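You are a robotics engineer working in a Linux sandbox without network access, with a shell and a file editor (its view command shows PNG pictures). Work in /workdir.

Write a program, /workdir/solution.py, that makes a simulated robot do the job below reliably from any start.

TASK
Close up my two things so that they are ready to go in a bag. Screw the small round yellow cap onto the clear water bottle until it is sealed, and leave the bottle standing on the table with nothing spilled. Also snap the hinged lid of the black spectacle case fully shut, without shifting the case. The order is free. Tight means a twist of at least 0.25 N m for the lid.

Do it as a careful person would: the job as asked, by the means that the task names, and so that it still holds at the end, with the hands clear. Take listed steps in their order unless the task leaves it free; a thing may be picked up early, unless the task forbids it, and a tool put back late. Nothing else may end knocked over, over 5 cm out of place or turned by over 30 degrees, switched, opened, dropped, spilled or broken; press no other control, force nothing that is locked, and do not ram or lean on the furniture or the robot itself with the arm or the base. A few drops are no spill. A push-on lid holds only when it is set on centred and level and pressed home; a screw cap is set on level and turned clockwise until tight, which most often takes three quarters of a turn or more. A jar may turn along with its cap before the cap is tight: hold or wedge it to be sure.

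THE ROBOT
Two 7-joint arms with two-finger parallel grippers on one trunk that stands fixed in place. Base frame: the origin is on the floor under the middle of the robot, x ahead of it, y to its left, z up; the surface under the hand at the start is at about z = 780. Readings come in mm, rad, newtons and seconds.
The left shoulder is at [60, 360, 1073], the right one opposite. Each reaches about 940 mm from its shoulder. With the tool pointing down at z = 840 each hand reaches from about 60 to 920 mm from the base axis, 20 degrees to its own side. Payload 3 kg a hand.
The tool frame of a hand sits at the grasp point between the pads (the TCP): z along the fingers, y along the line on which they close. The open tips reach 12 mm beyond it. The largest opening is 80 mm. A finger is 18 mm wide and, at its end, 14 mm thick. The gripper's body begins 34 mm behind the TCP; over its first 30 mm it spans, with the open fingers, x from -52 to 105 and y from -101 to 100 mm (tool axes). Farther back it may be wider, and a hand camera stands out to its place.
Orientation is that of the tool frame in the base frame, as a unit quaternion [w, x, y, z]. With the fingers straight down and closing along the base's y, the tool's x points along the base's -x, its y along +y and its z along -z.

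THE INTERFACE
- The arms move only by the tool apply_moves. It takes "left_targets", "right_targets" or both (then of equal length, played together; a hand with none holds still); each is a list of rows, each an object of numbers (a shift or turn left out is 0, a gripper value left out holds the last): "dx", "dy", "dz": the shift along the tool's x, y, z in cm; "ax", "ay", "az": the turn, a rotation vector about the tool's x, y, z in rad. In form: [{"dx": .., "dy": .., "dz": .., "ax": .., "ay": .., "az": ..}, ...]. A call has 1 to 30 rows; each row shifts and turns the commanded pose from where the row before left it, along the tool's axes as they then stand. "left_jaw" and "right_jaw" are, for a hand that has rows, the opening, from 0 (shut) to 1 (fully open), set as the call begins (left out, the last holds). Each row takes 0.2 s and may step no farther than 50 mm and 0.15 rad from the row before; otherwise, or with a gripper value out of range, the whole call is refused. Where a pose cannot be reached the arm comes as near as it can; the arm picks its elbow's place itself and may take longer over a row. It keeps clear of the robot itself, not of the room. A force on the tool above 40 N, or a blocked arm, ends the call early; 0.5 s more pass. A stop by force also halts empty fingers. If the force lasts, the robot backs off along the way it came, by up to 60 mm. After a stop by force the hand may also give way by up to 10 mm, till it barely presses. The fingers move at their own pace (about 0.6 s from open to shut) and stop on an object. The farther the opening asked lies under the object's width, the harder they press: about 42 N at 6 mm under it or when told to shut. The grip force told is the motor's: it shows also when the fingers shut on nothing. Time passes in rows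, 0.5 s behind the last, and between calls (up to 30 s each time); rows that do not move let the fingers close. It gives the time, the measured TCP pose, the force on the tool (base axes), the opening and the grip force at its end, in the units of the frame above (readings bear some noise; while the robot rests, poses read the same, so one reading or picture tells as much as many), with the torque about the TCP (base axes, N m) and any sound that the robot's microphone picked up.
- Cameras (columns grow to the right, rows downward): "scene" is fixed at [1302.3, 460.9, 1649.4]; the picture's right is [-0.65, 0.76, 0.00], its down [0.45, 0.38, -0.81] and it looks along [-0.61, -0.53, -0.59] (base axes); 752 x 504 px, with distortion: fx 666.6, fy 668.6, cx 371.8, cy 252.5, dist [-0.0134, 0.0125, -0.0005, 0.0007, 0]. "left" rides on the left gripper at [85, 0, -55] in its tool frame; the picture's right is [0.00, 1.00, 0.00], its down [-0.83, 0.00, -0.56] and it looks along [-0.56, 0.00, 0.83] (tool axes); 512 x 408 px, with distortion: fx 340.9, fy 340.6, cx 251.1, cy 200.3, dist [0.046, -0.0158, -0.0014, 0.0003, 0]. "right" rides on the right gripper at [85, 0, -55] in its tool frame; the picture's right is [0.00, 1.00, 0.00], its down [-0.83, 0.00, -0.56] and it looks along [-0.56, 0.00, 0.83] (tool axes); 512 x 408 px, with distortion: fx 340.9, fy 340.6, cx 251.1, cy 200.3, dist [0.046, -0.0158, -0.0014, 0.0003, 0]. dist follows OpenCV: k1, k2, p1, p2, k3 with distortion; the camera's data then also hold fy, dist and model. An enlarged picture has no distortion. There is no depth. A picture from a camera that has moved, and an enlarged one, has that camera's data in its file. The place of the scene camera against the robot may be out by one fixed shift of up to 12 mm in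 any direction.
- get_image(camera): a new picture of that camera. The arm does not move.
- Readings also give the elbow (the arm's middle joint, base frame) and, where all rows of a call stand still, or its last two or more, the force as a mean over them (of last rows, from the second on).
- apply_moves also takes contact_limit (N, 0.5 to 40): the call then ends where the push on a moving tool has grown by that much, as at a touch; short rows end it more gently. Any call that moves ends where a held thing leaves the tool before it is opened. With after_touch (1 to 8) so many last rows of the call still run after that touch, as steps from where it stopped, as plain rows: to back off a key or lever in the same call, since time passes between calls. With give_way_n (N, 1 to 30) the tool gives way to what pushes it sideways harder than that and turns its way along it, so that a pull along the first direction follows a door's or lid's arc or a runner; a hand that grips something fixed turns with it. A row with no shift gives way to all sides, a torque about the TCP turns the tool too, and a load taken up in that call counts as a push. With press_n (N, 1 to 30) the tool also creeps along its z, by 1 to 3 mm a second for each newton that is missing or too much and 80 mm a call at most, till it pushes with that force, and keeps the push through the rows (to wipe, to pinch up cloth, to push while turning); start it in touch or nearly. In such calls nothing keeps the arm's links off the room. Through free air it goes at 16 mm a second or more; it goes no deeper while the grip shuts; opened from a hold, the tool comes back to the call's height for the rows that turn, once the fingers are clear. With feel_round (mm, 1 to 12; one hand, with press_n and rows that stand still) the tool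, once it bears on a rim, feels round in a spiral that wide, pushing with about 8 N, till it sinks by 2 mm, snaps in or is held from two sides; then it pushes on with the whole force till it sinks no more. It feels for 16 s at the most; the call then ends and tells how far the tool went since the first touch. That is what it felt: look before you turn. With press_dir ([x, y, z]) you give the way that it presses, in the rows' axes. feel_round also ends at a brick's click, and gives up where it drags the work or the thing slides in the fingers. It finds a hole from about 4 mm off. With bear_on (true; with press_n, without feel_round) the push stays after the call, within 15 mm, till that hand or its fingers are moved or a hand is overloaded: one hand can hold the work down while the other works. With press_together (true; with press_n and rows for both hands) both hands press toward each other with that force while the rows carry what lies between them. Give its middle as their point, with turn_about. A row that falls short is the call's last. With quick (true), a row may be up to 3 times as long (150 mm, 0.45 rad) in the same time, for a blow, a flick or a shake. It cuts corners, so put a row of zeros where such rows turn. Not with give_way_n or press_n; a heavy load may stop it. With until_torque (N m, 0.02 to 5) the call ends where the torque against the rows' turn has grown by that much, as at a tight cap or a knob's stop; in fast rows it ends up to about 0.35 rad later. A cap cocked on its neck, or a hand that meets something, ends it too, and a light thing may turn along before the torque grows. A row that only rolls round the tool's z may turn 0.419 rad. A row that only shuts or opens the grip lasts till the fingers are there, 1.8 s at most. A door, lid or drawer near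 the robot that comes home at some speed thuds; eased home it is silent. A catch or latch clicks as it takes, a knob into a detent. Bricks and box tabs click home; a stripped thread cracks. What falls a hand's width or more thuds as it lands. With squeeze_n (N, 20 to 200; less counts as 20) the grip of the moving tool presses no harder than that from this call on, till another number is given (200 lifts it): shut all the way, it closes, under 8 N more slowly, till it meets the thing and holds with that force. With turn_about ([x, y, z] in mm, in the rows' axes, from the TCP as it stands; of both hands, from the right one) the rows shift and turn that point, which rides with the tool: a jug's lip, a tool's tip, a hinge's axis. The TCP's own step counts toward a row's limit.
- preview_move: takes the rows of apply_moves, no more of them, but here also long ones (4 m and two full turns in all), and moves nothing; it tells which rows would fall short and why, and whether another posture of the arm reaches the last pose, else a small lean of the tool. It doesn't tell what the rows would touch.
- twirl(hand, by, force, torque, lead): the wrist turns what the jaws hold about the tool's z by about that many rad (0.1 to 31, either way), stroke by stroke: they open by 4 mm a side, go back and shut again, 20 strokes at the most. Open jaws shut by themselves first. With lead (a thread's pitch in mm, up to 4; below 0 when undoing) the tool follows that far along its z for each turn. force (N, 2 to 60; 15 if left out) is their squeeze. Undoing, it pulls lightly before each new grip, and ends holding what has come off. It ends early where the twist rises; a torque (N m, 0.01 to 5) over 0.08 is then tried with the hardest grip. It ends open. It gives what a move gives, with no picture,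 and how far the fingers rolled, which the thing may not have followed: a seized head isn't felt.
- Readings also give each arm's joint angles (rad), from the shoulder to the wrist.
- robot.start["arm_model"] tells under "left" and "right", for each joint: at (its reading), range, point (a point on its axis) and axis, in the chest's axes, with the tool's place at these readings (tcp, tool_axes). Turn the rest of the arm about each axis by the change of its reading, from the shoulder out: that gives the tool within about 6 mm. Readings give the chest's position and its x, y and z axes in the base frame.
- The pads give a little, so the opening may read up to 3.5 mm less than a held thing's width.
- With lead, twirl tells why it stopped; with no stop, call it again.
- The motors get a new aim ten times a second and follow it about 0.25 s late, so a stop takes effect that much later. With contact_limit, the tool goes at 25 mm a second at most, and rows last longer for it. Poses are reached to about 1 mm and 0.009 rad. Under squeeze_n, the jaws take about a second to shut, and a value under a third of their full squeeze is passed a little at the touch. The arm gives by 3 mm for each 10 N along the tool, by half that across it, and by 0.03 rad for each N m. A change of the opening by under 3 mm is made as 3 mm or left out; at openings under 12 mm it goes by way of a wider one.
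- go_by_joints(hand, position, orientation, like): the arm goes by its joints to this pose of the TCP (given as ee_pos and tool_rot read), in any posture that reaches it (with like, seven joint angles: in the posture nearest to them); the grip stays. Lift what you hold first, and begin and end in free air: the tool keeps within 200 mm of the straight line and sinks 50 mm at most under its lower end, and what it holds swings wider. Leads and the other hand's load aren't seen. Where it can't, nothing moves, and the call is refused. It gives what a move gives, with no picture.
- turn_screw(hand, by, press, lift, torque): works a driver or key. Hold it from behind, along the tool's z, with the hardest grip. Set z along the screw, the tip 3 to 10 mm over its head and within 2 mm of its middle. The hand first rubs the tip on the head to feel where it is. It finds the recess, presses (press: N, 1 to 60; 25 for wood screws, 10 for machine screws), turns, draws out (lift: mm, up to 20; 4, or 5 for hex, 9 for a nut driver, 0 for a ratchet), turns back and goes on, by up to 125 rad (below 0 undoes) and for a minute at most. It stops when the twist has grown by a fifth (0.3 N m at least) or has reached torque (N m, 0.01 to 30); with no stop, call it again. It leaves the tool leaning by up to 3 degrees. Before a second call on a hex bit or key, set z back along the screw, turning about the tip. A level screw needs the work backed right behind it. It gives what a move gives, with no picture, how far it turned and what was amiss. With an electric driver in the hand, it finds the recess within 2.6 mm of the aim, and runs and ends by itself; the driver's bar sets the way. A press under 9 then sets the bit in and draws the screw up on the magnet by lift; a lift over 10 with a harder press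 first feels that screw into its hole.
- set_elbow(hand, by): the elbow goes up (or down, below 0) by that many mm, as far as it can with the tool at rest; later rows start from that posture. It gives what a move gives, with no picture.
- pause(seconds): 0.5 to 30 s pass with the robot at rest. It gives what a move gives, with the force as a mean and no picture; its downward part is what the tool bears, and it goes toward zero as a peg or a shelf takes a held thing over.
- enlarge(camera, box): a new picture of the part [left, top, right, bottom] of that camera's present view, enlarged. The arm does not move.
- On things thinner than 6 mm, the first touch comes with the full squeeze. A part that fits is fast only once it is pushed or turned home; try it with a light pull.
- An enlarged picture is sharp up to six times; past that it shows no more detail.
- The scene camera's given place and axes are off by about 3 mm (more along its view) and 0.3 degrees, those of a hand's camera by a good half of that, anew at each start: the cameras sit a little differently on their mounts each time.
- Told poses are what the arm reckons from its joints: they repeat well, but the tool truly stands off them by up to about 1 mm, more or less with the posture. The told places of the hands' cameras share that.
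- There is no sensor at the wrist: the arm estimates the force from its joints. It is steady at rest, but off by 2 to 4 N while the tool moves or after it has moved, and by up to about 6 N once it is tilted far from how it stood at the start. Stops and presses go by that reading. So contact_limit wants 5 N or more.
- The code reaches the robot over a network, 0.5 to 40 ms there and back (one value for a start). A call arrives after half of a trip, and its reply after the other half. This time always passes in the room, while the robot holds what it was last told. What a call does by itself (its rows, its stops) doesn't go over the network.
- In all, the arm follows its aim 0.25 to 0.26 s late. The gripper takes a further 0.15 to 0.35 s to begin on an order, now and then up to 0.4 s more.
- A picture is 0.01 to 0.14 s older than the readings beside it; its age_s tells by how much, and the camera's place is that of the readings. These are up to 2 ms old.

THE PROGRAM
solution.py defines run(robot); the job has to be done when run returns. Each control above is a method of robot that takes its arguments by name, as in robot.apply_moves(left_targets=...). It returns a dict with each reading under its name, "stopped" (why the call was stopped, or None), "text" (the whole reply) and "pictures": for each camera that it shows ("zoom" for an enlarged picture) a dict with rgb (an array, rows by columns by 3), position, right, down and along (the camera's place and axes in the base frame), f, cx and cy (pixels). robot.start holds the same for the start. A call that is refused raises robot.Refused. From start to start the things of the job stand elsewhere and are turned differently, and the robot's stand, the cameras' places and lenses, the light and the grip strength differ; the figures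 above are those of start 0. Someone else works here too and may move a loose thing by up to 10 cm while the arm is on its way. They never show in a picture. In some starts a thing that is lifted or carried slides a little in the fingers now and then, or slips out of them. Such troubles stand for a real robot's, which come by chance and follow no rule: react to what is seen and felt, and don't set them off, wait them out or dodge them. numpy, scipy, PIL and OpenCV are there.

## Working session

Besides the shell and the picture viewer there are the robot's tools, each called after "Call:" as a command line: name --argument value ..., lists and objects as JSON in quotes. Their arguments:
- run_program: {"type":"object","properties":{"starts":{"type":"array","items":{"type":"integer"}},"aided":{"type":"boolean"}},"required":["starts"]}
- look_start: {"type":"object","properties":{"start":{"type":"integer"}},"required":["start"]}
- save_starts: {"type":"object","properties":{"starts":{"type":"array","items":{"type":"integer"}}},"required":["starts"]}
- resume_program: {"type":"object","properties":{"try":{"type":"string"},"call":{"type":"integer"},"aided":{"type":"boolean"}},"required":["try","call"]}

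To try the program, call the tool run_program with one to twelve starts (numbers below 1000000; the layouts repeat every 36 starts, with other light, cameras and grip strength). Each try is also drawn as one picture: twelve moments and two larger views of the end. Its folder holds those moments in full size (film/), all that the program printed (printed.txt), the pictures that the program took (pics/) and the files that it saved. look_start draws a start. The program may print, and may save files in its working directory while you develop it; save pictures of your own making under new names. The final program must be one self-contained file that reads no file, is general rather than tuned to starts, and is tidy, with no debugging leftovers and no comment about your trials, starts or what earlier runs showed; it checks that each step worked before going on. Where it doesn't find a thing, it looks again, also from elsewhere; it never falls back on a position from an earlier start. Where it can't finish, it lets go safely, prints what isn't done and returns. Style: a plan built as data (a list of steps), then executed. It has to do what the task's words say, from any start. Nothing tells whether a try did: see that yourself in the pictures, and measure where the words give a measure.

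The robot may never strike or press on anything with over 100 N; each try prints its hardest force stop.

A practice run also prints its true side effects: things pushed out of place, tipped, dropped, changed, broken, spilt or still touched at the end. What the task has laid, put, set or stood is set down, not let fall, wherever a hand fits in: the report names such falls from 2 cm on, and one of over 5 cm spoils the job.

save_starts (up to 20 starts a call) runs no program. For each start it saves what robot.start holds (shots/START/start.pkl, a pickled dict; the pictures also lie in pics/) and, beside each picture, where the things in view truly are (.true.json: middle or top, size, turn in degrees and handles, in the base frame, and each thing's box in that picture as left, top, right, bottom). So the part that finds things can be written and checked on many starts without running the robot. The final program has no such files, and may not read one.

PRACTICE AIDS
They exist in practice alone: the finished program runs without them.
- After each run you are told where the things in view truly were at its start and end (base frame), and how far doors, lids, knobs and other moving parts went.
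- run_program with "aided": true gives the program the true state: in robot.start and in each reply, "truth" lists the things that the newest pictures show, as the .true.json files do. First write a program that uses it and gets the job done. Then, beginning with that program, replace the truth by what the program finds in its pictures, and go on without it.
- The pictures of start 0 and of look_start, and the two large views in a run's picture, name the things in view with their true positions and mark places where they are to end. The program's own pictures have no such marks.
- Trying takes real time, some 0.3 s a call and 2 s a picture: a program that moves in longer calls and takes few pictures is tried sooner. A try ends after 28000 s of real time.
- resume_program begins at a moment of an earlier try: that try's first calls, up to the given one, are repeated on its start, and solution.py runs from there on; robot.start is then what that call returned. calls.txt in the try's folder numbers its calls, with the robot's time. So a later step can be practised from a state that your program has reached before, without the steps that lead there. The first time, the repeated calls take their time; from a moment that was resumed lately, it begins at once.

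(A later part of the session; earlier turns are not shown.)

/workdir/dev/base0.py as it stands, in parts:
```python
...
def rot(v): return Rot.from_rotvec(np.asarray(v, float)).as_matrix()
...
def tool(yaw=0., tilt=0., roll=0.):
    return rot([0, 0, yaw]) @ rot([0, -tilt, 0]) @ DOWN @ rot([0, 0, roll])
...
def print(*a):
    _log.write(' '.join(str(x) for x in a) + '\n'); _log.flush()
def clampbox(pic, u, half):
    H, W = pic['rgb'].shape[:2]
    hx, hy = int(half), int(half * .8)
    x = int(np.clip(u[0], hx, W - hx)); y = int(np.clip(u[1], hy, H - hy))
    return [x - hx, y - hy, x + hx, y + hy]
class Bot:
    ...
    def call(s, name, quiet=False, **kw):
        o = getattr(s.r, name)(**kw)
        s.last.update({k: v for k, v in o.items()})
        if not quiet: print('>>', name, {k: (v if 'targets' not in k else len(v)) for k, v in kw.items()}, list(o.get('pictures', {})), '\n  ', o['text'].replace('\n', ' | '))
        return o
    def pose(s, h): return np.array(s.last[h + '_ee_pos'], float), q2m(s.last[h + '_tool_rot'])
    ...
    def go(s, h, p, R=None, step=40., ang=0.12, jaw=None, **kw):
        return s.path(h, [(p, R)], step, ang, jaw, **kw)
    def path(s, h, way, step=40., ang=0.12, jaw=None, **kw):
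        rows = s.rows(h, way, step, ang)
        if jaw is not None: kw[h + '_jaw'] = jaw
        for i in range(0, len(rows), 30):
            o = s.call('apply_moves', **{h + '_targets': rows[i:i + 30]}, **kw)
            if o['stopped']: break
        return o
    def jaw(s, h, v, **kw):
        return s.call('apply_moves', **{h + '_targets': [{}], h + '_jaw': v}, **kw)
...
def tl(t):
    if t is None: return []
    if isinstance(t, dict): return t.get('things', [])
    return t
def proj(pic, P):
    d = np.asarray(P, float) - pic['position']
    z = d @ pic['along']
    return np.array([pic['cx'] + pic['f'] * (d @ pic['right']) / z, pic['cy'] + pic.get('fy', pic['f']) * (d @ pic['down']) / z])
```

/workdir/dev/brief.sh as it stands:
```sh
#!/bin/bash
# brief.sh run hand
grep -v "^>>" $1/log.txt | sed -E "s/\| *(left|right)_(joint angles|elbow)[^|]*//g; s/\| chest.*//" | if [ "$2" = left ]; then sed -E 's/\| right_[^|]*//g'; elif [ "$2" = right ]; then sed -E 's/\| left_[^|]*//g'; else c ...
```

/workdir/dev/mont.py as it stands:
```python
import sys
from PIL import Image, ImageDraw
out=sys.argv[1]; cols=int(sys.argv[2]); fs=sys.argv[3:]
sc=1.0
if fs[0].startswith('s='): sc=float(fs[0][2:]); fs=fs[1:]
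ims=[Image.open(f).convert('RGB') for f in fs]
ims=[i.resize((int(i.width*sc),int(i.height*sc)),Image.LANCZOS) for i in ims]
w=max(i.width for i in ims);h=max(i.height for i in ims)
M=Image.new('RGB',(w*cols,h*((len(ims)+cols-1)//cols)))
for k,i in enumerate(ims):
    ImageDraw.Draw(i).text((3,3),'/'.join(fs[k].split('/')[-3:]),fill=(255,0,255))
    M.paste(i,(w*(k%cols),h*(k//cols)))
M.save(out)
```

View /tmp/m.png

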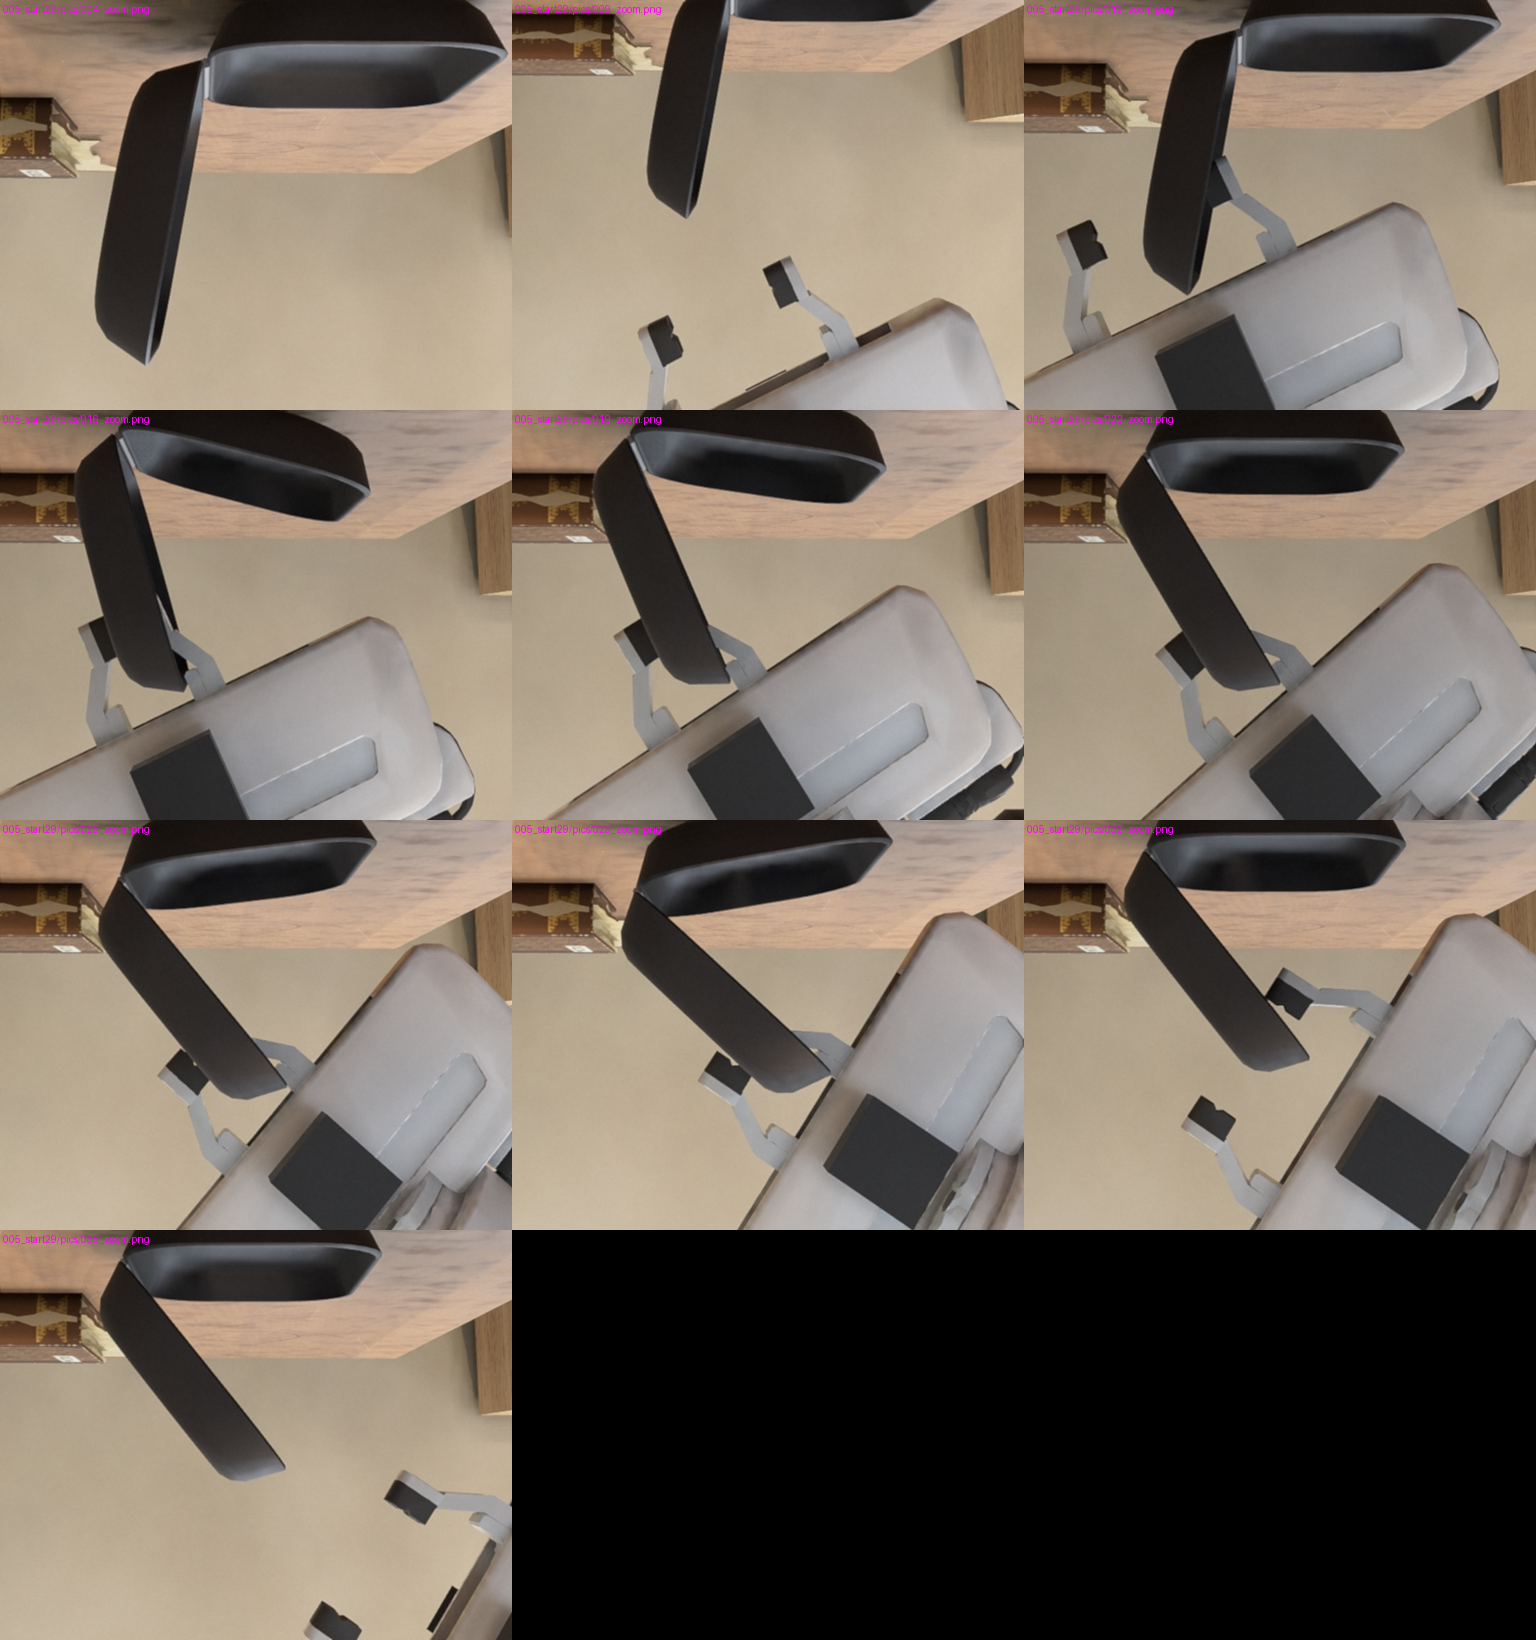

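```bash
cd /workdir/dev; cat > util.py <<'E'
import json, numpy as np, cv2
from PIL import Image
def load(f):
    p=json.load(open(f.replace('.png','.json')))
    for k in ['position','right','down','along','dist']:
        if k in p: p[k]=np.array(p[k],float)
    p['rgb']=np.array(Image.open(f).convert('RGB')); return p
def project(pic,P):
    d=np.asarray(P,float)-pic['position']; z=d@pic['along']; x=d@pic['right']/z; y=d@pic['down']/z
    if 'dist' in pic:
        k1,k2,p1,p2,k3=pic['dist']; r=x*x+y*y; g=1+k1*r+k2*r*r+k3*r**3
        x,y=x*g+2*p1*x*y+p2*(r+2*x*x), y*g+p1*(r+2*y*y)+2*p2*x*y
    return np.stack([pic['cx']+pic['f']*x,pic['cy']+pic.get('fy',pic['f'])*y],-1)
def rectify(pic,o,ex,ey,w,h,s):
    X,Y=np.meshgrid(np.arange(int(w*s))/s,np.arange(int(h*s))/s)
    U=project(pic,np.array(o,float)+X[...,None]*np.array(ex)+Y[...,None]*np.array(ey)).astype(np.float32)
    return cv2.remap(pic['rgb'],U[...,0],U[...,1],cv2.INTER_CUBIC)
def grid(im,s,step,x0,y0,sx=1,sy=1):
    im=im.copy()
    for i in range(0,int(im.shape[1]/s)+1,step):
        im[::3,min(int(i*s),im.shape[1]-1)]=(0,255,255); cv2.putText(im,str(x0+sx*i),(int(i*s)+1,10),0,.35,(255,0,0))
    for i in range(0,int(im.shape[0]/s)+1,step):
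        im[min(int(i*s),im.shape[0]-1),::3]=(0,255,255); cv2.putText(im,str(y0+sy*i),(0,int(i*s)-1),0,.35,(255,0,0))
    return im
E
cat > p1.py <<'E'
from util import *
p=load('../runs/005_start29/pics/004_zoom.png'); print(p['position'])
a=np.radians(10); er=np.array([np.sin(a),0,np.cos(a)]); en=np.array([er[2],0,-er[0]])
piv=np.array([591,135-55,801.])
A=grid(rectify(p,piv-20*en+110*er,en,-er,60,130,7),7,10,-20,110,1,-1)
p=load('../runs/003_start0/pics/009_zoom.png'); print(p['position'])
B=grid(rectify(p,[740,-298+40,1000],[0,-1,0],[0,0,-1],80,227.5,4),4,10,-40,220,1,-1)
p=load('../runs/003_start0/pics/007_zoom.png')
C=grid(rectify(p,[740,-298+25,1000],[0,-1,0],[0,0,-1],50,65,14),14,5,-25,220,1,-1)
Image.fromarray(np.hstack([A,B,C])).save('/tmp/m.png')
E
python3 p1.py
```

```text
[ 591.8 -364.9  871.9]
[ 388.3 -297.8  987.2]
```

View /tmp/m.png

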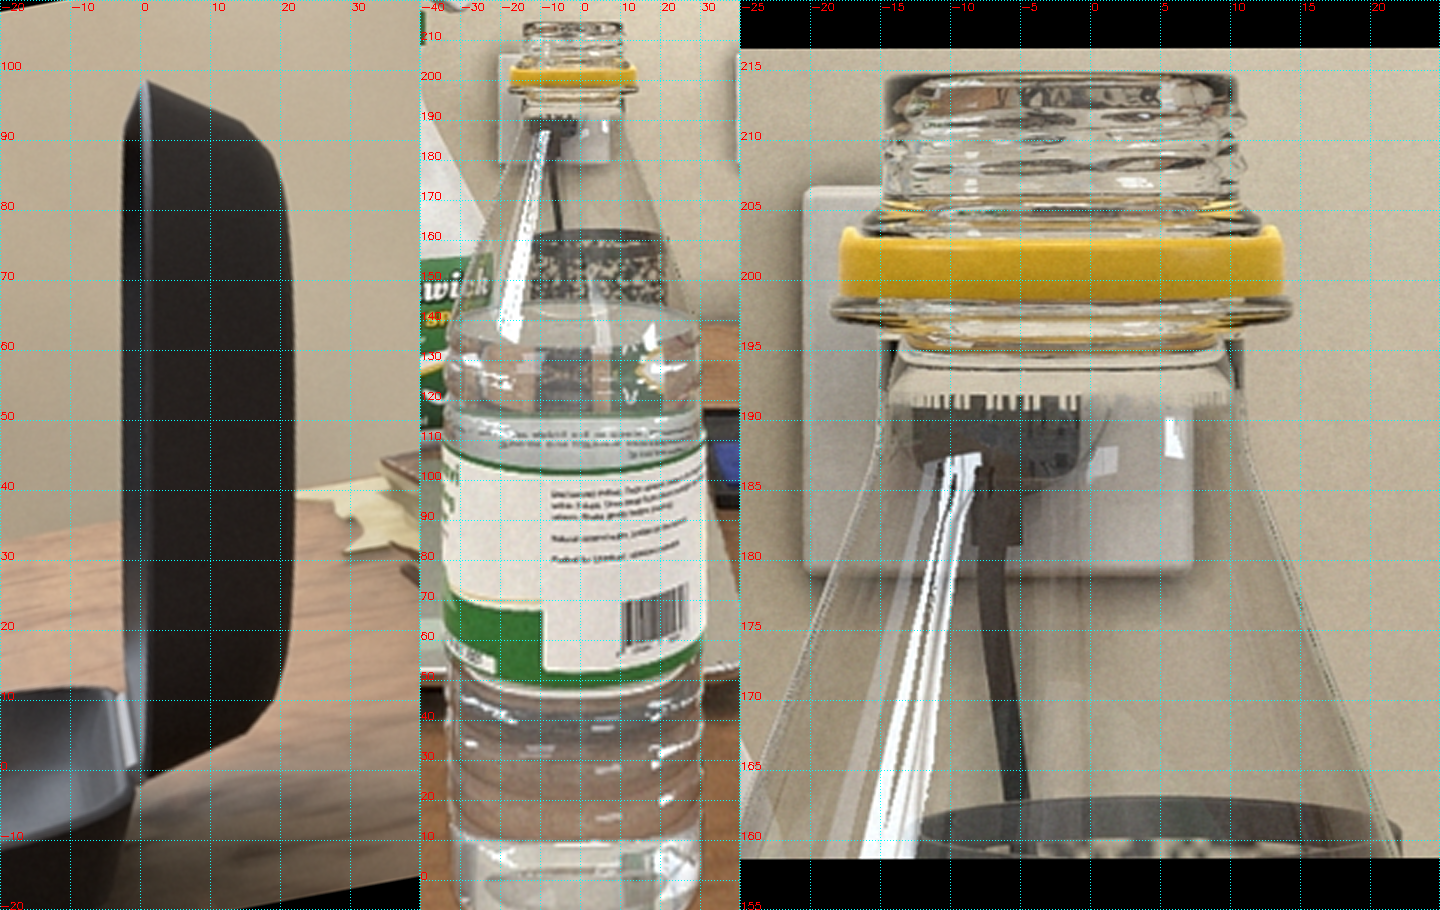

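```bash
cd /workdir/dev; cat > e3.py <<'E'
def run(robot):
    b = Bot(robot)
    T = {t['name']: t for t in tl(robot.start['truth'])}
    piv = np.array(T['spectacle case lid']['pivot'])
    def zoom(cam, P, half):
        pic = b.call('get_image', quiet=True, camera=cam)['pictures'][cam]
        u = proj(pic, P)
        o = b.call('enlarge', quiet=True, camera=cam, box=clampbox(pic, u, half))
        TT = {t['name']: t for t in tl(o.get('truth'))}
        print('TRUTH', {k: (v['centre'], v.get('now'), v.get('yaw'), v.get('tilt')) for k, v in TT.items() if 'spec' in k})
    def lid(th, n, r):
        a = math.radians(th)
        return piv + np.array([-r * math.cos(a) + n * math.sin(a), 0, r * math.sin(a) + n * math.cos(a)])
    b.go('right', [piv[0], piv[1] - 400, 1000], tool(math.pi / 2, 0.2))
    b.go('right', [piv[0], piv[1] - 400, 890], tool(math.pi / 2, 0.75))
    b.go('left', [piv[0] - 40, piv[1] + 200, 1000], tool(0), jaw=0)
    b.go('left', [piv[0] - 40, piv[1] + 200, 805], tool(0))
    b.go('left', [piv[0] - 40, piv[1] + 200, 780], tool(0), step=1, contact_limit=6)
    b.call('pause', seconds=0.5)
    b.go('left', [piv[0] - 40, piv[1] + 200, 1000], tool(0))
    R = tool(0, math.radians(20))
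    edge = R @ np.array([9, 0, 10.])
    c = lid(100, 6, 98.4)
    b.go('left', c - edge + [0, 0, 70], R)
    b.go('left', c - edge + [0, 0, 6], R, step=20)
    zoom('right', piv + [-20, 0, 55], 70)
    d = R.T @ np.array([0, 0, -1.])
    b.call('apply_moves', left_targets=[{}] * 8, press_n=12, press_dir=d.tolist())
    zoom('right', piv + [-20, 0, 55], 70)
    for k in range(3):
        p0 = b.pose('left')[0]
        way = [(p0 + lid(100 - 10 * k - j, 6, 98.4) - lid(100 - 10 * k, 6, 98.4), R) for j in range(1, 11)]
        b.path('left', way, press_n=12, press_dir=d.tolist())
        zoom('right', piv + [-20, 0, 55], 70)
    b.go('left', b.pose('left')[0] + [0, 0, 20], R)
    zoom('right', piv + [-20, 0, 55], 70)
    prof = [(0, 101), (14, 95), (19, 89), (21, 78)]
    def top(th):
        return lid(th, 15, 92) * [1, 1, 0] + [0, 0, max(lid(th, *q)[2] for q in prof) + 10]
    b.go('left', top(70) + [0, 0, 15], tool(0))
    b.path('left', [(top(t), None) for t in range(70, 35, -2)])
    zoom('right', piv + [-20, 0, 55], 70)
    b.path('left', [(top(t), None) for t in range(34, 8, -2)])
    zoom('right', piv + [-20, 0, 55], 70)
    for k in range(10):
        b.go('left', top(8) - [0, 0, 2 * k], None, step=2)
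    zoom('right', piv + [-20, 0, 55], 70)
    b.go('left', top(8) + [0, 0, 60])
    zoom('right', piv + [-20, 0, 55], 70)
E
cat base0.py e3.py > ../solution.py
```

```text
(no output)
```

Call:
run_program --starts '[29]' --aided true

```text
start 29: the program ran to its end; ended at 48 s after 48 calls; force stops 1, the hardest at 40 N; side effects: spectacle case was pushed out of place; spectacle case was dropped, not set down; picture: runs/006_start29/film.png
truly, at the start (base frame, mm): water bottle middle [865.0, -19.0, 886.0], turned -30.0 degrees; spectacle case lid middle [615.0, 135.0, 848.0], turned to 100.0 degrees (shut 0.0, open 100.0); lid middle [540.0, -115.0, 786.0], turned -90.0 degrees
truly, at the end (base frame, mm): water bottle middle [865.0, -19.0, 886.0], turned -30.0 degrees; spectacle case lid middle [342.0, 133.0, 49.0], turned to 98.9 degrees (shut 0.0, open 100.0); kitchen scale tare button middle [694.0, -225.0, 799.0], slid to -0.0 (shut 0.0, open 2.0); lid middle [540.0, -115.0, 786.0], turned -90.0 degrees; kitchen scale middle [780.0, -170.0, 789.0], turned -90.0 degrees; middle table drawer middle [598.0, -25.0, 657.0], slid to 0.0 (shut 0.0, open 330.0); ink pad lid middle [978.0, -315.0, 784.0], turned to 180.0 degrees (shut 0.0, open 180.0); poetry book cover middle [780.0, 416.0, 811.0], turned to -0.0 degrees (shut 0.0, open 180.0); book middle [780.0, 412.0, 795.0], turned -90.0 degrees; spray bottle middle [980.0, -100.0, 915.0], turned -70.0 degrees; left table drawer middle [598.0, 495.0, 657.0], slid to 0.0 (shut 0.0, open 330.0)
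truly, parts that move: spectacle case lid turns from 0 (shut) to 100 (open) degrees: 100 at the start, 98.9 to 100 on the way, 98.9 at the end; kitchen scale tare button slides from 0 (shut) to 2 (open) mm: -0 at the start, -0 to -0 on the way, -0 at the end; history book cover turns from 0 (shut) to 180 (open) degrees: -0 at the start, -0 to -0 on the way, -0 at the end; middle table drawer slides from 0 (shut) to 330 (open) mm: 0 at the start, 0 to 0 on the way, 0 at the end; spray bottle trigger turns from 0 (shut) to 20 (open) degrees: -0 at the start, -0 to -0 on the way, -0 at the end; ink pad lid turns from 0 (shut) to 180 (open) degrees: 180 at the start, 180 to 180 on the way, 180 at the end; poetry book cover turns from 0 (shut) to 180 (open) degrees: -0 at the start, -0 to -0 on the way, -0 at the end; left table drawer slides from 0 (shut) to 330 (open) mm: 0 at the start, 0 to 0 on the way, 0 at the end
```

```bash
cd /workdir/dev; ./brief.sh ../runs/006_start29 left | tail -n +5 | head -24 | cut -c1-330; python3 mont.py /tmp/m.png 3 s=0.8 $(ls ../runs/006_start29/pics/*zoom.png | head -6)
```

```text
   time_s: 11.9 | ee_pos: [550.4, 334.3, 792.4] | tool_rot: [0.0, 0.001, 1.0, 0.001] | ft_force: [0.0, 0.6, 0.7] | torque: [-0.09, -0.06, 0.09] | width: 0.0 | grip_force: 21.7 
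   time_s: 13.0 | ee_pos: [550.5, 334.2, 792.4] | tool_rot: [0.0, 0.001, 1.0, 0.001] | ft_force: [0.0, 0.5, 0.7] | mean force: [-0.17, 0.57, 0.82] | torque: [-0.09, -0.07, 0.09] | width: 0.0 | grip_force: 22.4 
   time_s: 14.7 | ee_pos: [550.9, 335.6, 999.7] | tool_rot: [0.0, 0.001, 1.0, 0.001] | ft_force: [1.1, -0.1, -0.3] | torque: [-0.13, 0.3, -0.02] | width: 0.0 | grip_force: 21.9 
   time_s: 17.2 | ee_pos: [620.4, 136.7, 980.5] | tool_rot: [0.171, -0.001, 0.985, -0.001] | ft_force: [-0.3, -1.1, 0.8] | torque: [0.01, -0.04, -0.04] | width: 0.0 | grip_force: 21.9 
   time_s: 19.3 | ee_pos: [619.2, 134.3, 915.4] | tool_rot: [0.175, -0.002, 0.985, -0.003] | ft_force: [0.3, 0.5, -0.3] | torque: [-0.09, 0.02, -0.08] | width: 0.0 | grip_force: 21.9 
TRUTH {'spectacle case lid': ([615.0, 135.0, 848.0], 100.0, None, None), 'spectacle case': ([540.0, 135.0, 790.0], None, -90.0, 0)}
   time_s: 21.5 | ee_pos: [619.4, 133.4, 891.4] | tool_rot: [0.174, -0.002, 0.985, -0.002] | ft_force: [-1.5, 0.3, 1.8] | mean force: [0.03, 0.4, 2.09] | torque: [-0.28, -0.09, 0.13] | width: 0.0 | grip_force: 22.1 
TRUTH {'spectacle case lid': ([596.0, 134.0, 839.0], 99.8, None, None), 'spectacle case': ([510.0, 134.0, 800.0], None, -90.0, 13)}
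   time_s: 24.1 | ee_pos: [602.0, 133.7, 864.7] | tool_rot: [0.177, -0.001, 0.984, 0.001] | ft_force: [-0.5, -0.8, 0.3] | torque: [-0.08, -0.2, 0.02] | width: 0.0 | grip_force: 21.2 
TRUTH {'spectacle case lid': ([567.0, 134.0, 820.0], 99.9, None, None), 'spectacle case': ([473.0, 134.0, 812.0], None, -90.0, 33)}
   time_s: 26.7 | ee_pos: [585.0, 133.8, 826.2] | tool_rot: [0.171, 0.003, 0.985, 0.0] | ft_force: [-0.2, 0.0, 0.6] | torque: [-0.09, 0.07, -0.18] | width: 0.0 | grip_force: 22.1 
TRUTH {'spectacle case lid': ([535.0, 135.0, 811.0], 100.0, None, None), 'spectacle case': ([440.0, 136.0, 816.0], None, -91.0, 40)}
   time_s: 29.3 | ee_pos: [570.8, 133.8, 794.7] | tool_rot: [0.174, -0.001, 0.985, -0.001] | ft_force: [-0.4, 0.2, 0.2] | torque: [-0.01, -0.05, -0.19] | width: 0.0 | grip_force: 0.0 
TRUTH {'spectacle case lid': ([505.0, 134.0, 796.0], 100.0, None, None), 'spectacle case': ([421.0, 134.0, 840.0], None, -90.0, 66)}
   time_s: 30.0 | ee_pos: [570.8, 134.4, 815.1] | tool_rot: [0.174, -0.002, 0.985, -0.001] | ft_force: [0.7, -0.4, -0.1] | torque: [0.04, 0.04, -0.1] | width: 0.0 | grip_force: 0.1 
TRUTH {'spectacle case lid': ([492.0, 134.0, 814.0], 100.0, None, None), 'spectacle case': ([398.0, 134.0, 814.0], None, -90.0, 37)}
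   time_s: 31.2 | ee_pos: [573.8, 133.6, 921.2] | tool_rot: [0.001, 0.002, 1.0, -0.002] | ft_force: [2.1, -0.2, -0.7] | torque: [0.0, 0.34, -0.22] | width: 0.0 | grip_force: 0.1 
   time_s: 35.4 | ee_pos: [525.6, 135.9, 878.2] | tool_rot: [0.0, 0.002, 1.0, 0.0] | ft_force: [-0.2, 0.2, 1.7] | torque: [0.06, 0.25, 0.12] | width: 0.0 | grip_force: 0.0 
TRUTH {'spectacle case lid': ([494.0, 134.0, 811.0], 100.0, None, None), 'spectacle case': ([399.0, 134.0, 815.0], None, -90.0, 40)}
   time_s: 38.6 | ee_pos: [502.4, 135.4, 845.4] | tool_rot: [0.0, 0.003, 1.0, 0.0] | ft_force: [-0.1, -0.6, 1.5] | torque: [0.09, 0.2, 0.13] | width: 0.0 | grip_force: 0.2 
TRUTH {'spectacle case lid': ([469.0, 134.0, 801.0], 100.0, None, None), 'spectacle case': ([381.0, 130.0, 834.0], None, -88.0, 59)}
   time_s: 39.6 | ee_pos: [502.5, 134.4, 842.4] | tool_rot: [0.0, 0.003, 1.0, 0.0] | ft_force: [-0.7, -0.6, -0.6] | torque: [0.05, 0.19, 0.16] | width: 0.0 | grip_force: 0.1 
   time_s: 40.3 | ee_pos: [502.1, 135.9, 840.4] | tool_rot: [0.0, 0.002, 1.0, 0.0] | ft_force: [0.2, -0.6, -0.2] | torque: [0.04, 0.2, 0.17] | width: 0.0 | grip_force: 0.4 
   time_s: 41.0 | ee_pos: [502.0, 134.4, 839.0] | tool_rot: [0.0, 0.002, 1.0, 0.0] | ft_force: [1.7, 2.1, 0.9] | torque: [-0.19, 0.35, 0.18] | width: 0.0 | grip_force: 0.3 
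```

View /tmp/m.png

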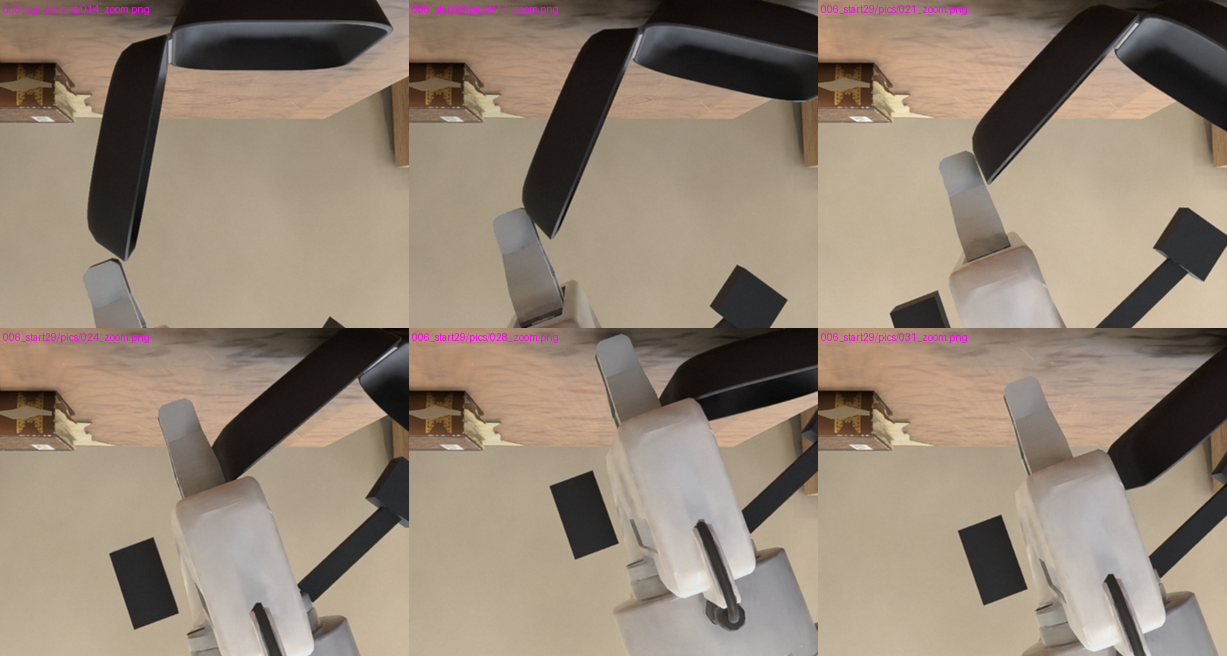

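```bash
cd /workdir/dev; cat > e4.py <<'E'
def run(robot):
    b = Bot(robot)
    T = {t['name']: t for t in tl(robot.start['truth'])}
    piv = np.array(T['spectacle case lid']['pivot'])
    def tr(tag, zoom=False):
        o = b.call('get_image', quiet=True, camera='right'); pic = o['pictures']['right']
        if zoom: b.call('enlarge', quiet=True, camera='right', box=clampbox(pic, proj(pic, piv + [-30, 0, 50]), 70))
        TT = {t['name']: t for t in tl(o.get('truth'))}
        l = TT['spectacle case lid']; c = TT.get('spectacle case', {})
        print('##', tag, 'lid', l['now'], 'dpiv', np.array(l['pivot']) - piv, 'tilt', c.get('tilt'), 'w', b.last['left_width'], 'gf', b.last['left_grip_force'], 'F', b.last['left_ft_force'], 'tcp', b.pose('left')[0] - piv)
        return l['now']
    def lid(th, n, r):
        a = math.radians(th)
        return piv + np.array([-r * math.cos(a) + n * math.sin(a), 0, r * math.sin(a) + n * math.cos(a)])
    b.go('right', [piv[0], piv[1] - 400, 1000], tool(math.pi / 2, 0.2))
    b.go('right', [piv[0], piv[1] - 400, 890], tool(math.pi / 2, 0.75))
    d = math.radians(35); w = 17
    R = tool(0, d - math.radians(10), math.pi / 2)
    n, r = np.array([17.5, 63]) + w / 2 * np.array([math.cos(d), math.sin(d)]) + 12 * np.array([-math.sin(d), math.cos(d)])
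    g = lid(100, n, r)
    b.go('left', [g[0] - 80, g[1], 1100], R)
    b.go('left', g - 70 * R[:, 2], R, jaw=0.45)
    b.go('left', g, R, step=10); b.go('left', g, R)
    tr('in')
    for ww in [26, 22.8, 19.6, 16.4]:
        b.jaw('left', ww / 80); tr('jaw')
    tr('', True)
    for k in range(1, 7):
        Q = rot([0, -math.radians(5 * k), 0])
        b.go('left', piv + Q @ (g - piv), Q @ R, step=5, ang=0.03)
        tr('rot %d' % (5 * k), k % 3 == 0)
    b.jaw('left', 0.45); tr('open')
    p, R = b.pose('left')
    b.go('left', p - 70 * R[:, 2], R, step=10)
    th0 = tr('out')
    prof = [(0, 101), (14, 95), (19, 89), (21, 78)]
    def top(th):
        return lid(th, 14, 93) * [1, 1, 0] + [0, 0, max(lid(th, *q)[2] for q in prof) + 12]
    R = tool(0, 0, math.pi / 2)
    b.go('left', top(th0) + [0, 0, 50], R)
    b.go('left', top(th0) + [0, 0, 4], R)
    for t0 in range(int(th0), 9, -8):
        b.path('left', [(top(t), R) for t in range(t0, t0 - 9, -2)])
        tr('down %d' % (t0 - 8), t0 == int(th0) or t0 == int(th0) - 32)
    for k in range(8):
        o = b.go('left', b.pose('left')[0] - [0, 0, 2.5], R, step=3)
        if tr('press') < 0.5 or o['stopped']: break
    b.go('left', top(8) + [0, 0, 60])
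    tr('end', True)
E
cat base0.py e4.py > ../solution.py
```

```text
(no output)
```

Call:
run_program --starts '[29]' --aided true

```text
start 29: the program ran to its end; ended at 53 s after 72 calls; force stops 3, the hardest at 55 N; side effects: none; picture: runs/007_start29/film.png
truly, at the start (base frame, mm): water bottle middle [865.0, -19.0, 886.0], turned -30.0 degrees; spectacle case lid middle [615.0, 135.0, 848.0], turned to 100.0 degrees (shut 0.0, open 100.0); lid middle [540.0, -115.0, 786.0], turned -90.0 degrees
truly, at the end (base frame, mm): water bottle middle [865.0, -19.0, 886.0], turned -30.0 degrees; spectacle case lid middle [497.0, 131.0, 817.0], turned to -0.0 degrees (shut 0.0, open 100.0); spectacle case middle [497.0, 131.0, 790.0], turned -90.0 degrees; kitchen scale tare button middle [694.0, -225.0, 799.0], slid to -0.0 (shut 0.0, open 2.0); lid middle [540.0, -115.0, 786.0], turned -90.0 degrees; kitchen scale middle [780.0, -170.0, 789.0], turned -90.0 degrees; middle table drawer middle [598.0, -25.0, 657.0], slid to 0.0 (shut 0.0, open 330.0); ink pad lid middle [978.0, -315.0, 784.0], turned to 180.0 degrees (shut 0.0, open 180.0); poetry book cover middle [780.0, 416.0, 811.0], turned to -0.0 degrees (shut 0.0, open 180.0); book middle [780.0, 412.0, 795.0], turned -90.0 degrees; spray bottle middle [980.0, -100.0, 915.0], turned -70.0 degrees; left table drawer middle [598.0, 495.0, 657.0], slid to 0.0 (shut 0.0, open 330.0)
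truly, parts that move: spectacle case lid turns from 0 (shut) to 100 (open) degrees: 100 at the start, -0 to 100 on the way, -0 at the end; kitchen scale tare button slides from 0 (shut) to 2 (open) mm: -0 at the start, -0 to -0 on the way, -0 at the end; history book cover turns from 0 (shut) to 180 (open) degrees: -0 at the start, -0 to -0 on the way, -0 at the end; middle table drawer slides from 0 (shut) to 330 (open) mm: 0 at the start, 0 to 0 on the way, 0 at the end; spray bottle trigger turns from 0 (shut) to 20 (open) degrees: -0 at the start, -0 to -0 on the way, -0 at the end; ink pad lid turns from 0 (shut) to 180 (open) degrees: 180 at the start, 180 to 180 on the way, 180 at the end; poetry book cover turns from 0 (shut) to 180 (open) degrees: -0 at the start, -0 to -0 on the way, -0 at the end; left table drawer slides from 0 (shut) to 330 (open) mm: 0 at the start, 0 to 0 on the way, 0 at the end
```

```bash
cd /workdir/dev; grep "##" ../runs/007_start29/log.txt; grep -i "click\|sound\|stopp" ../runs/007_start29/log.txt | sed -E 's/\| *(left|right|chest)[_ ][^|]*//g' | cut -c1-300; python3 mont.py /tmp/m.png 3 s=0.8 $(ls ../runs/007_start29/pics/*zoom.png | head -6)
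```

```text
## in lid 100.0 dpiv [0. 0. 0.] tilt 0 w 35.9 gf 0.0 F [-0.8, -1.4, 1.3] tcp [30.6 -0.1 73.6]
## jaw lid 100.0 dpiv [0. 0. 0.] tilt 0 w 26.0 gf 0.1 F [-0.3, -0.9, 2.2] tcp [30.3 -0.4 73.6]
## jaw lid 100.0 dpiv [0. 0. 0.] tilt 0 w 22.9 gf 0.0 F [-0.3, -0.9, 2.2] tcp [30.3 -0.4 73.7]
## jaw lid 100.0 dpiv [0. 0. 0.] tilt 0 w 20.0 gf 0.0 F [-0.3, -0.9, 2.4] tcp [30.3 -0.4 73.7]
## jaw lid 92.6 dpiv [8. 0. 0.] tilt 0 w 13.3 gf 5.8 F [-2.3, -0.5, 4.2] tcp [29.5 -0.7 76. ]
##  lid 92.6 dpiv [8. 0. 0.] tilt 0 w 13.3 gf 5.8 F [-2.3, -0.5, 4.2] tcp [29.5 -0.7 76. ]
## rot 5 lid 92.5 dpiv [ 4. -1.  0.] tilt 0 w 16.9 gf 0.0 F [0.0, -0.7, 0.7] tcp [25.  -0.4 75.7]
## rot 10 lid 76.8 dpiv [16. -1.  0.] tilt 0 w 15.9 gf 0.1 F [-2.4, -0.7, 1.3] tcp [17.2  0.2 77.4]
## rot 15 lid 76.7 dpiv [12. -1.  0.] tilt 0 w 15.9 gf 0.1 F [-2.4, 0.0, 0.6] tcp [11.3  0.  78.4]
## rot 20 lid 76.5 dpiv [ 4. -2.  0.] tilt 0 w 15.9 gf 0.0 F [-1.3, -1.8, 0.6] tcp [ 2.9 -0.2 79.9]
## rot 25 lid 73.4 dpiv [ 4. -2.  1.] tilt 0 w 16.4 gf 1.1 F [-1.7, -0.9, 0.5] tcp [-1.7  0.1 80.1]
## rot 30 lid 68.2 dpiv [ 2. -2.  1.] tilt 0 w 16.4 gf 1.1 F [-1.3, -0.7, 0.1] tcp [-10.9   0.   78.7]
## open lid 68.1 dpiv [ 1. -2.  0.] tilt 0 w 36.4 gf 0.0 F [-1.4, -0.9, 0.1] tcp [-11.   -0.2  78.7]
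## out lid 68.1 dpiv [ 1. -2.  0.] tilt 0 w 36.4 gf 0.0 F [-1.9, 0.4, -1.2] tcp [-68.8   0.4 118.8]
## down 60 lid 67.3 dpiv [-3. -2.  0.] tilt 0 w 36.4 gf 0.2 F [-0.2, -1.2, 2.7] tcp [-34.9  -0.9 101.6]
## down 52 lid 64.2 dpiv [-12.  -2.   0.] tilt 0 w 36.4 gf 0.1 F [0.4, -0.1, 1.1] tcp [-46.1   0.7  95. ]
## down 44 lid 60.6 dpiv [-21.  -2.   0.] tilt 0 w 36.4 gf 0.2 F [1.2, -0.4, 0.4] tcp [-57.4  -0.7  88.3]
## down 36 lid 52.3 dpiv [-24.  -2.   0.] tilt 0 w 36.4 gf 0.2 F [0.7, -1.1, 1.2] tcp [-67.1   0.1  79.8]
## down 28 lid 49.1 dpiv [-26.  -2.   0.] tilt 1 w 35.9 gf 26.1 F [3.3, 1.1, 12.6] tcp [-72.   -0.3  77.3]
## down 20 lid 8.2 dpiv [-36.  -3. -10.] tilt 39 w 39.8 gf 16.8 F [-2.9, -0.3, 22.2] tcp [-83.9  -0.4  63.5]
## down 12 lid 9.2 dpiv [-36.  -3. -10.] tilt 40 w 36.9 gf 8.4 F [-1.7, 2.1, 10.8] tcp [-83.   -0.4  66.8]
## down 4 lid 9.0 dpiv [-38.  -3. -11.] tilt 43 w 33.0 gf 6.2 F [-0.2, 0.4, 10.2] tcp [-82.1  -1.4  70.2]
## press lid 7.8 dpiv [-35.  -3. -10.] tilt 40 w 37.2 gf 16.4 F [1.0, 3.3, 10.3] tcp [-82.4  -0.9  66.2]
## press lid 7.8 dpiv [-35.  -3. -10.] tilt 40 w 37.2 gf 16.5 F [-2.7, 1.9, 18.2] tcp [-82.8  -1.   66.2]
## press lid 7.7 dpiv [-35.  -3. -10.] tilt 40 w 37.2 gf 16.6 F [-4.3, 2.8, 22.9] tcp [-82.7  -1.   66.2]
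## press lid 7.5 dpiv [-34.  -3. -10.] tilt 40 w 37.2 gf 16.2 F [-3.7, 1.7, 25.9] tcp [-82.4  -1.3  65.9]
## press lid 7.4 dpiv [-34.  -3. -10.] tilt 40 w 37.2 gf 16.2 F [-6.2, 2.9, 32.5] tcp [-82.3  -1.3  65.8]
## press lid 7.3 dpiv [-34.  -3. -10.] tilt 40 w 37.2 gf 16.3 F [-8.1, 4.1, 38.2] tcp [-82.1  -1.4  65.6]
## press lid 7.1 dpiv [-33.  -4. -11.] tilt 43 w 34.3 gf 7.9 F [-0.7, 2.2, 10.3] tcp [-79.9  -1.7  69.2]
## end lid -0.0 dpiv [-43.  -4.   0.] tilt 0 w 35.6 gf 0.3 F [0.4, -1.0, 0.0] tcp [-91.2   0.1  99.5]
   time_s: 18.1 | stopped in row 1 (left hand): the held thing left the tool; the commanded pose is now the measured one
   time_s: 44.2 | stops so far: 1, the hardest at 42 N | stopped in row 4 (left hand): the force on the tool passed its limit at 42 N (the readings are from after the stop); the commanded pose is now the measured one
   time_s: 45.2 | stops so far: 2, the hardest at 55 N | stopped in row 3 (left hand): the force on the tool passed its limit at 55 N (the readings are from after the stop); the commanded pose is now the measured one
   time_s: 51.4 | stops so far: 3, the hardest at 55 N | stopped in row 1 (left hand): the force on the tool passed its limit at 44 N (the readings are from after the stop); the commanded pose is now the measured one
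   time_s: 52.6 | heard: click | stops so far: 3, the hardest at 55 N
```

View /tmp/m.png

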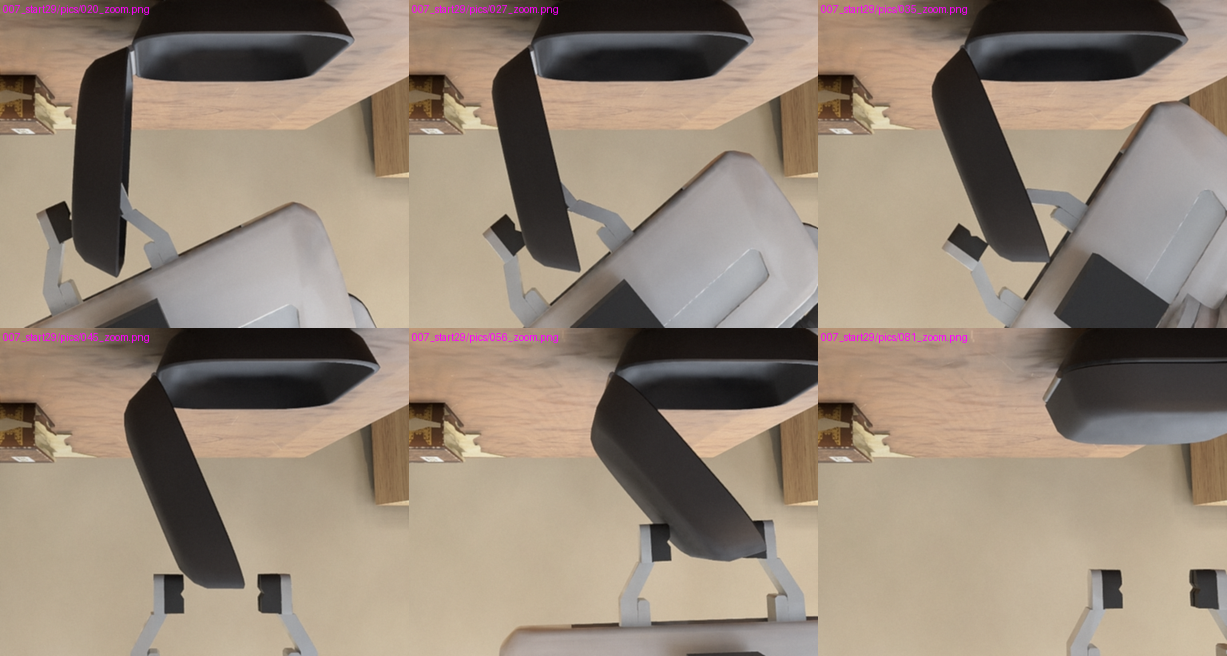

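```bash
cd /workdir/dev; python3 - <<'E'
s=open('e4.py').read()
s=s.replace("""    for ww in [26, 22.8, 19.6, 16.4]:
        b.jaw('left', ww / 80); tr('jaw')
    tr('', True)
    for k in range(1, 7):
        Q = rot([0, -math.radians(5 * k), 0])
        b.go('left', piv + Q @ (g - piv), Q @ R, step=5, ang=0.03)
        tr('rot %d' % (5 * k), k % 3 == 0)
""","""    b.jaw('left', 20 / 80); tr('jaw')
    R = rot([0, -math.radians(4), 0]) @ R
    b.go('left', g, R, ang=0.03); tr('take up')
    for k in range(1, 7):
        Q = rot([0, -math.radians(5 * k), 0])
        b.go('left', piv + Q @ (g - piv), Q @ R, step=5, ang=0.03)
        tr('rot %d' % (5 * k), k % 6 == 0)
""")
s=s.replace("b.go('left', top(th0) + [0, 0, 50], R)","b.go('left', top(th0) + [0, 0, 50], R, jaw=0)")
s=s.replace("    b.go('right', [piv[0], piv[1] - 400, 1000], tool(math.pi / 2, 0.2))\n    b.go('right', [piv[0], piv[1] - 400, 890], tool(math.pi / 2, 0.75))\n","")
s=s.replace("camera='right'); pic = o['pictures']['right']","camera='scene'); pic = o['pictures']['scene']").replace("if zoom: b.call('enlarge', quiet=True, camera='right'","if zoom: b.call('enlarge', quiet=True, camera='scene'")
open('e5.py','w').write(s)
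E
cat base0.py e5.py > ../solution.py
```

```text
(no output)
```

Call:
run_program --starts '[29,25]' --aided true

```text
start 29: the program ran to its end; ended at 44 s after 65 calls; force stops 0; side effects: none; picture: runs/008_start29/film.png
truly, at the start (base frame, mm): water bottle middle [865.0, -19.0, 886.0], turned -30.0 degrees; spectacle case lid middle [615.0, 135.0, 848.0], turned to 100.0 degrees (shut 0.0, open 100.0); lid middle [540.0, -115.0, 786.0], turned -90.0 degrees
truly, at the end (base frame, mm): water bottle middle [865.0, -19.0, 886.0], turned -30.0 degrees; spectacle case lid middle [568.0, 133.0, 830.0], turned to 15.2 degrees (shut 0.0, open 100.0); spectacle case middle [562.0, 133.0, 790.0], turned -91.0 degrees; lid middle [540.0, -115.0, 786.0], turned -90.0 degrees; middle table drawer middle [598.0, -25.0, 657.0], slid to 0.0 (shut 0.0, open 330.0); poetry book cover middle [780.0, 416.0, 811.0], turned to -0.0 degrees (shut 0.0, open 180.0); book middle [780.0, 412.0, 795.0], turned -90.0 degrees; kitchen scale tare button middle [694.0, -225.0, 799.0], slid to -0.0 (shut 0.0, open 2.0); kitchen scale middle [780.0, -170.0, 789.0], turned -90.0 degrees; left table drawer middle [598.0, 495.0, 657.0], slid to 0.0 (shut 0.0, open 330.0)
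truly, parts that move: spectacle case lid turns from 0 (shut) to 100 (open) degrees: 100 at the start, 15.2 to 100 on the way, 15.2 at the end; middle table drawer slides from 0 (shut) to 330 (open) mm: 0 at the start, 0 to 0 on the way, 0 at the end; poetry book cover turns from 0 (shut) to 180 (open) degrees: -0 at the start, -0 to -0 on the way, -0 at the end; kitchen scale tare button slides from 0 (shut) to 2 (open) mm: -0 at the start, -0 to -0 on the way, -0 at the end; spray bottle trigger turns from 0 (shut) to 20 (open) degrees: -0 at the start, -0 to -0 on the way, -0 at the end; left table drawer slides from 0 (shut) to 330 (open) mm: 0 at the start, 0 to 0 on the way, 0 at the end

start 25: the program ran to its end; ended at 47 s after 67 calls; force stops 0; side effects: spectacle case tipped; spectacle case was pushed out of place; spectacle case lid is still touched; picture: runs/008_start25/film.png
truly, at the start (base frame, mm): water bottle middle [775.0, -43.0, 886.0], turned -86.0 degrees; spectacle case lid middle [765.0, 306.0, 848.0], turned to 100.0 degrees (shut 0.0, open 100.0); kitchen scale tare button middle [844.0, -275.0, 799.0], slid to -0.0 (shut 0.0, open 2.0); lid middle [690.0, 56.0, 786.0], turned -90.0 degrees; kitchen scale middle [930.0, -220.0, 789.0], turned -90.0 degrees
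truly, at the end (base frame, mm): water bottle middle [775.0, -43.0, 886.0], turned -86.0 degrees; spectacle case lid middle [608.0, 306.0, 874.0], turned to 98.3 degrees (shut 0.0, open 100.0); spectacle case middle [521.0, 306.0, 907.0], turned -90.0 degrees; lid middle [690.0, 56.0, 786.0], turned -90.0 degrees; left table drawer middle [748.0, 445.0, 657.0], slid to 0.0 (shut 0.0, open 330.0); poetry book cover middle [930.0, 366.0, 811.0], turned to -0.0 degrees (shut 0.0, open 180.0); book middle [930.0, 362.0, 795.0], turned -90.0 degrees; kitchen scale tare button middle [844.0, -275.0, 799.0], slid to -0.0 (shut 0.0, open 2.0); kitchen scale middle [930.0, -220.0, 789.0], turned -90.0 degrees
truly, parts that move: spectacle case lid turns from 0 (shut) to 100 (open) degrees: 100 at the start, 74 to 100 on the way, 98.3 at the end; kitchen scale tare button slides from 0 (shut) to 2 (open) mm: -0 at the start, -0 to -0 on the way, -0 at the end; poetry book cover turns from 0 (shut) to 180 (open) degrees: -0 at the start, -0 to -0 on the way, -0 at the end; left table drawer slides from 0 (shut) to 330 (open) mm: 0 at the start, 0 to 0 on the way, 0 at the end; middle table drawer slides from 0 (shut) to 330 (open) mm: 0 at the start, 0 to 0 on the way, 0 at the end
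```

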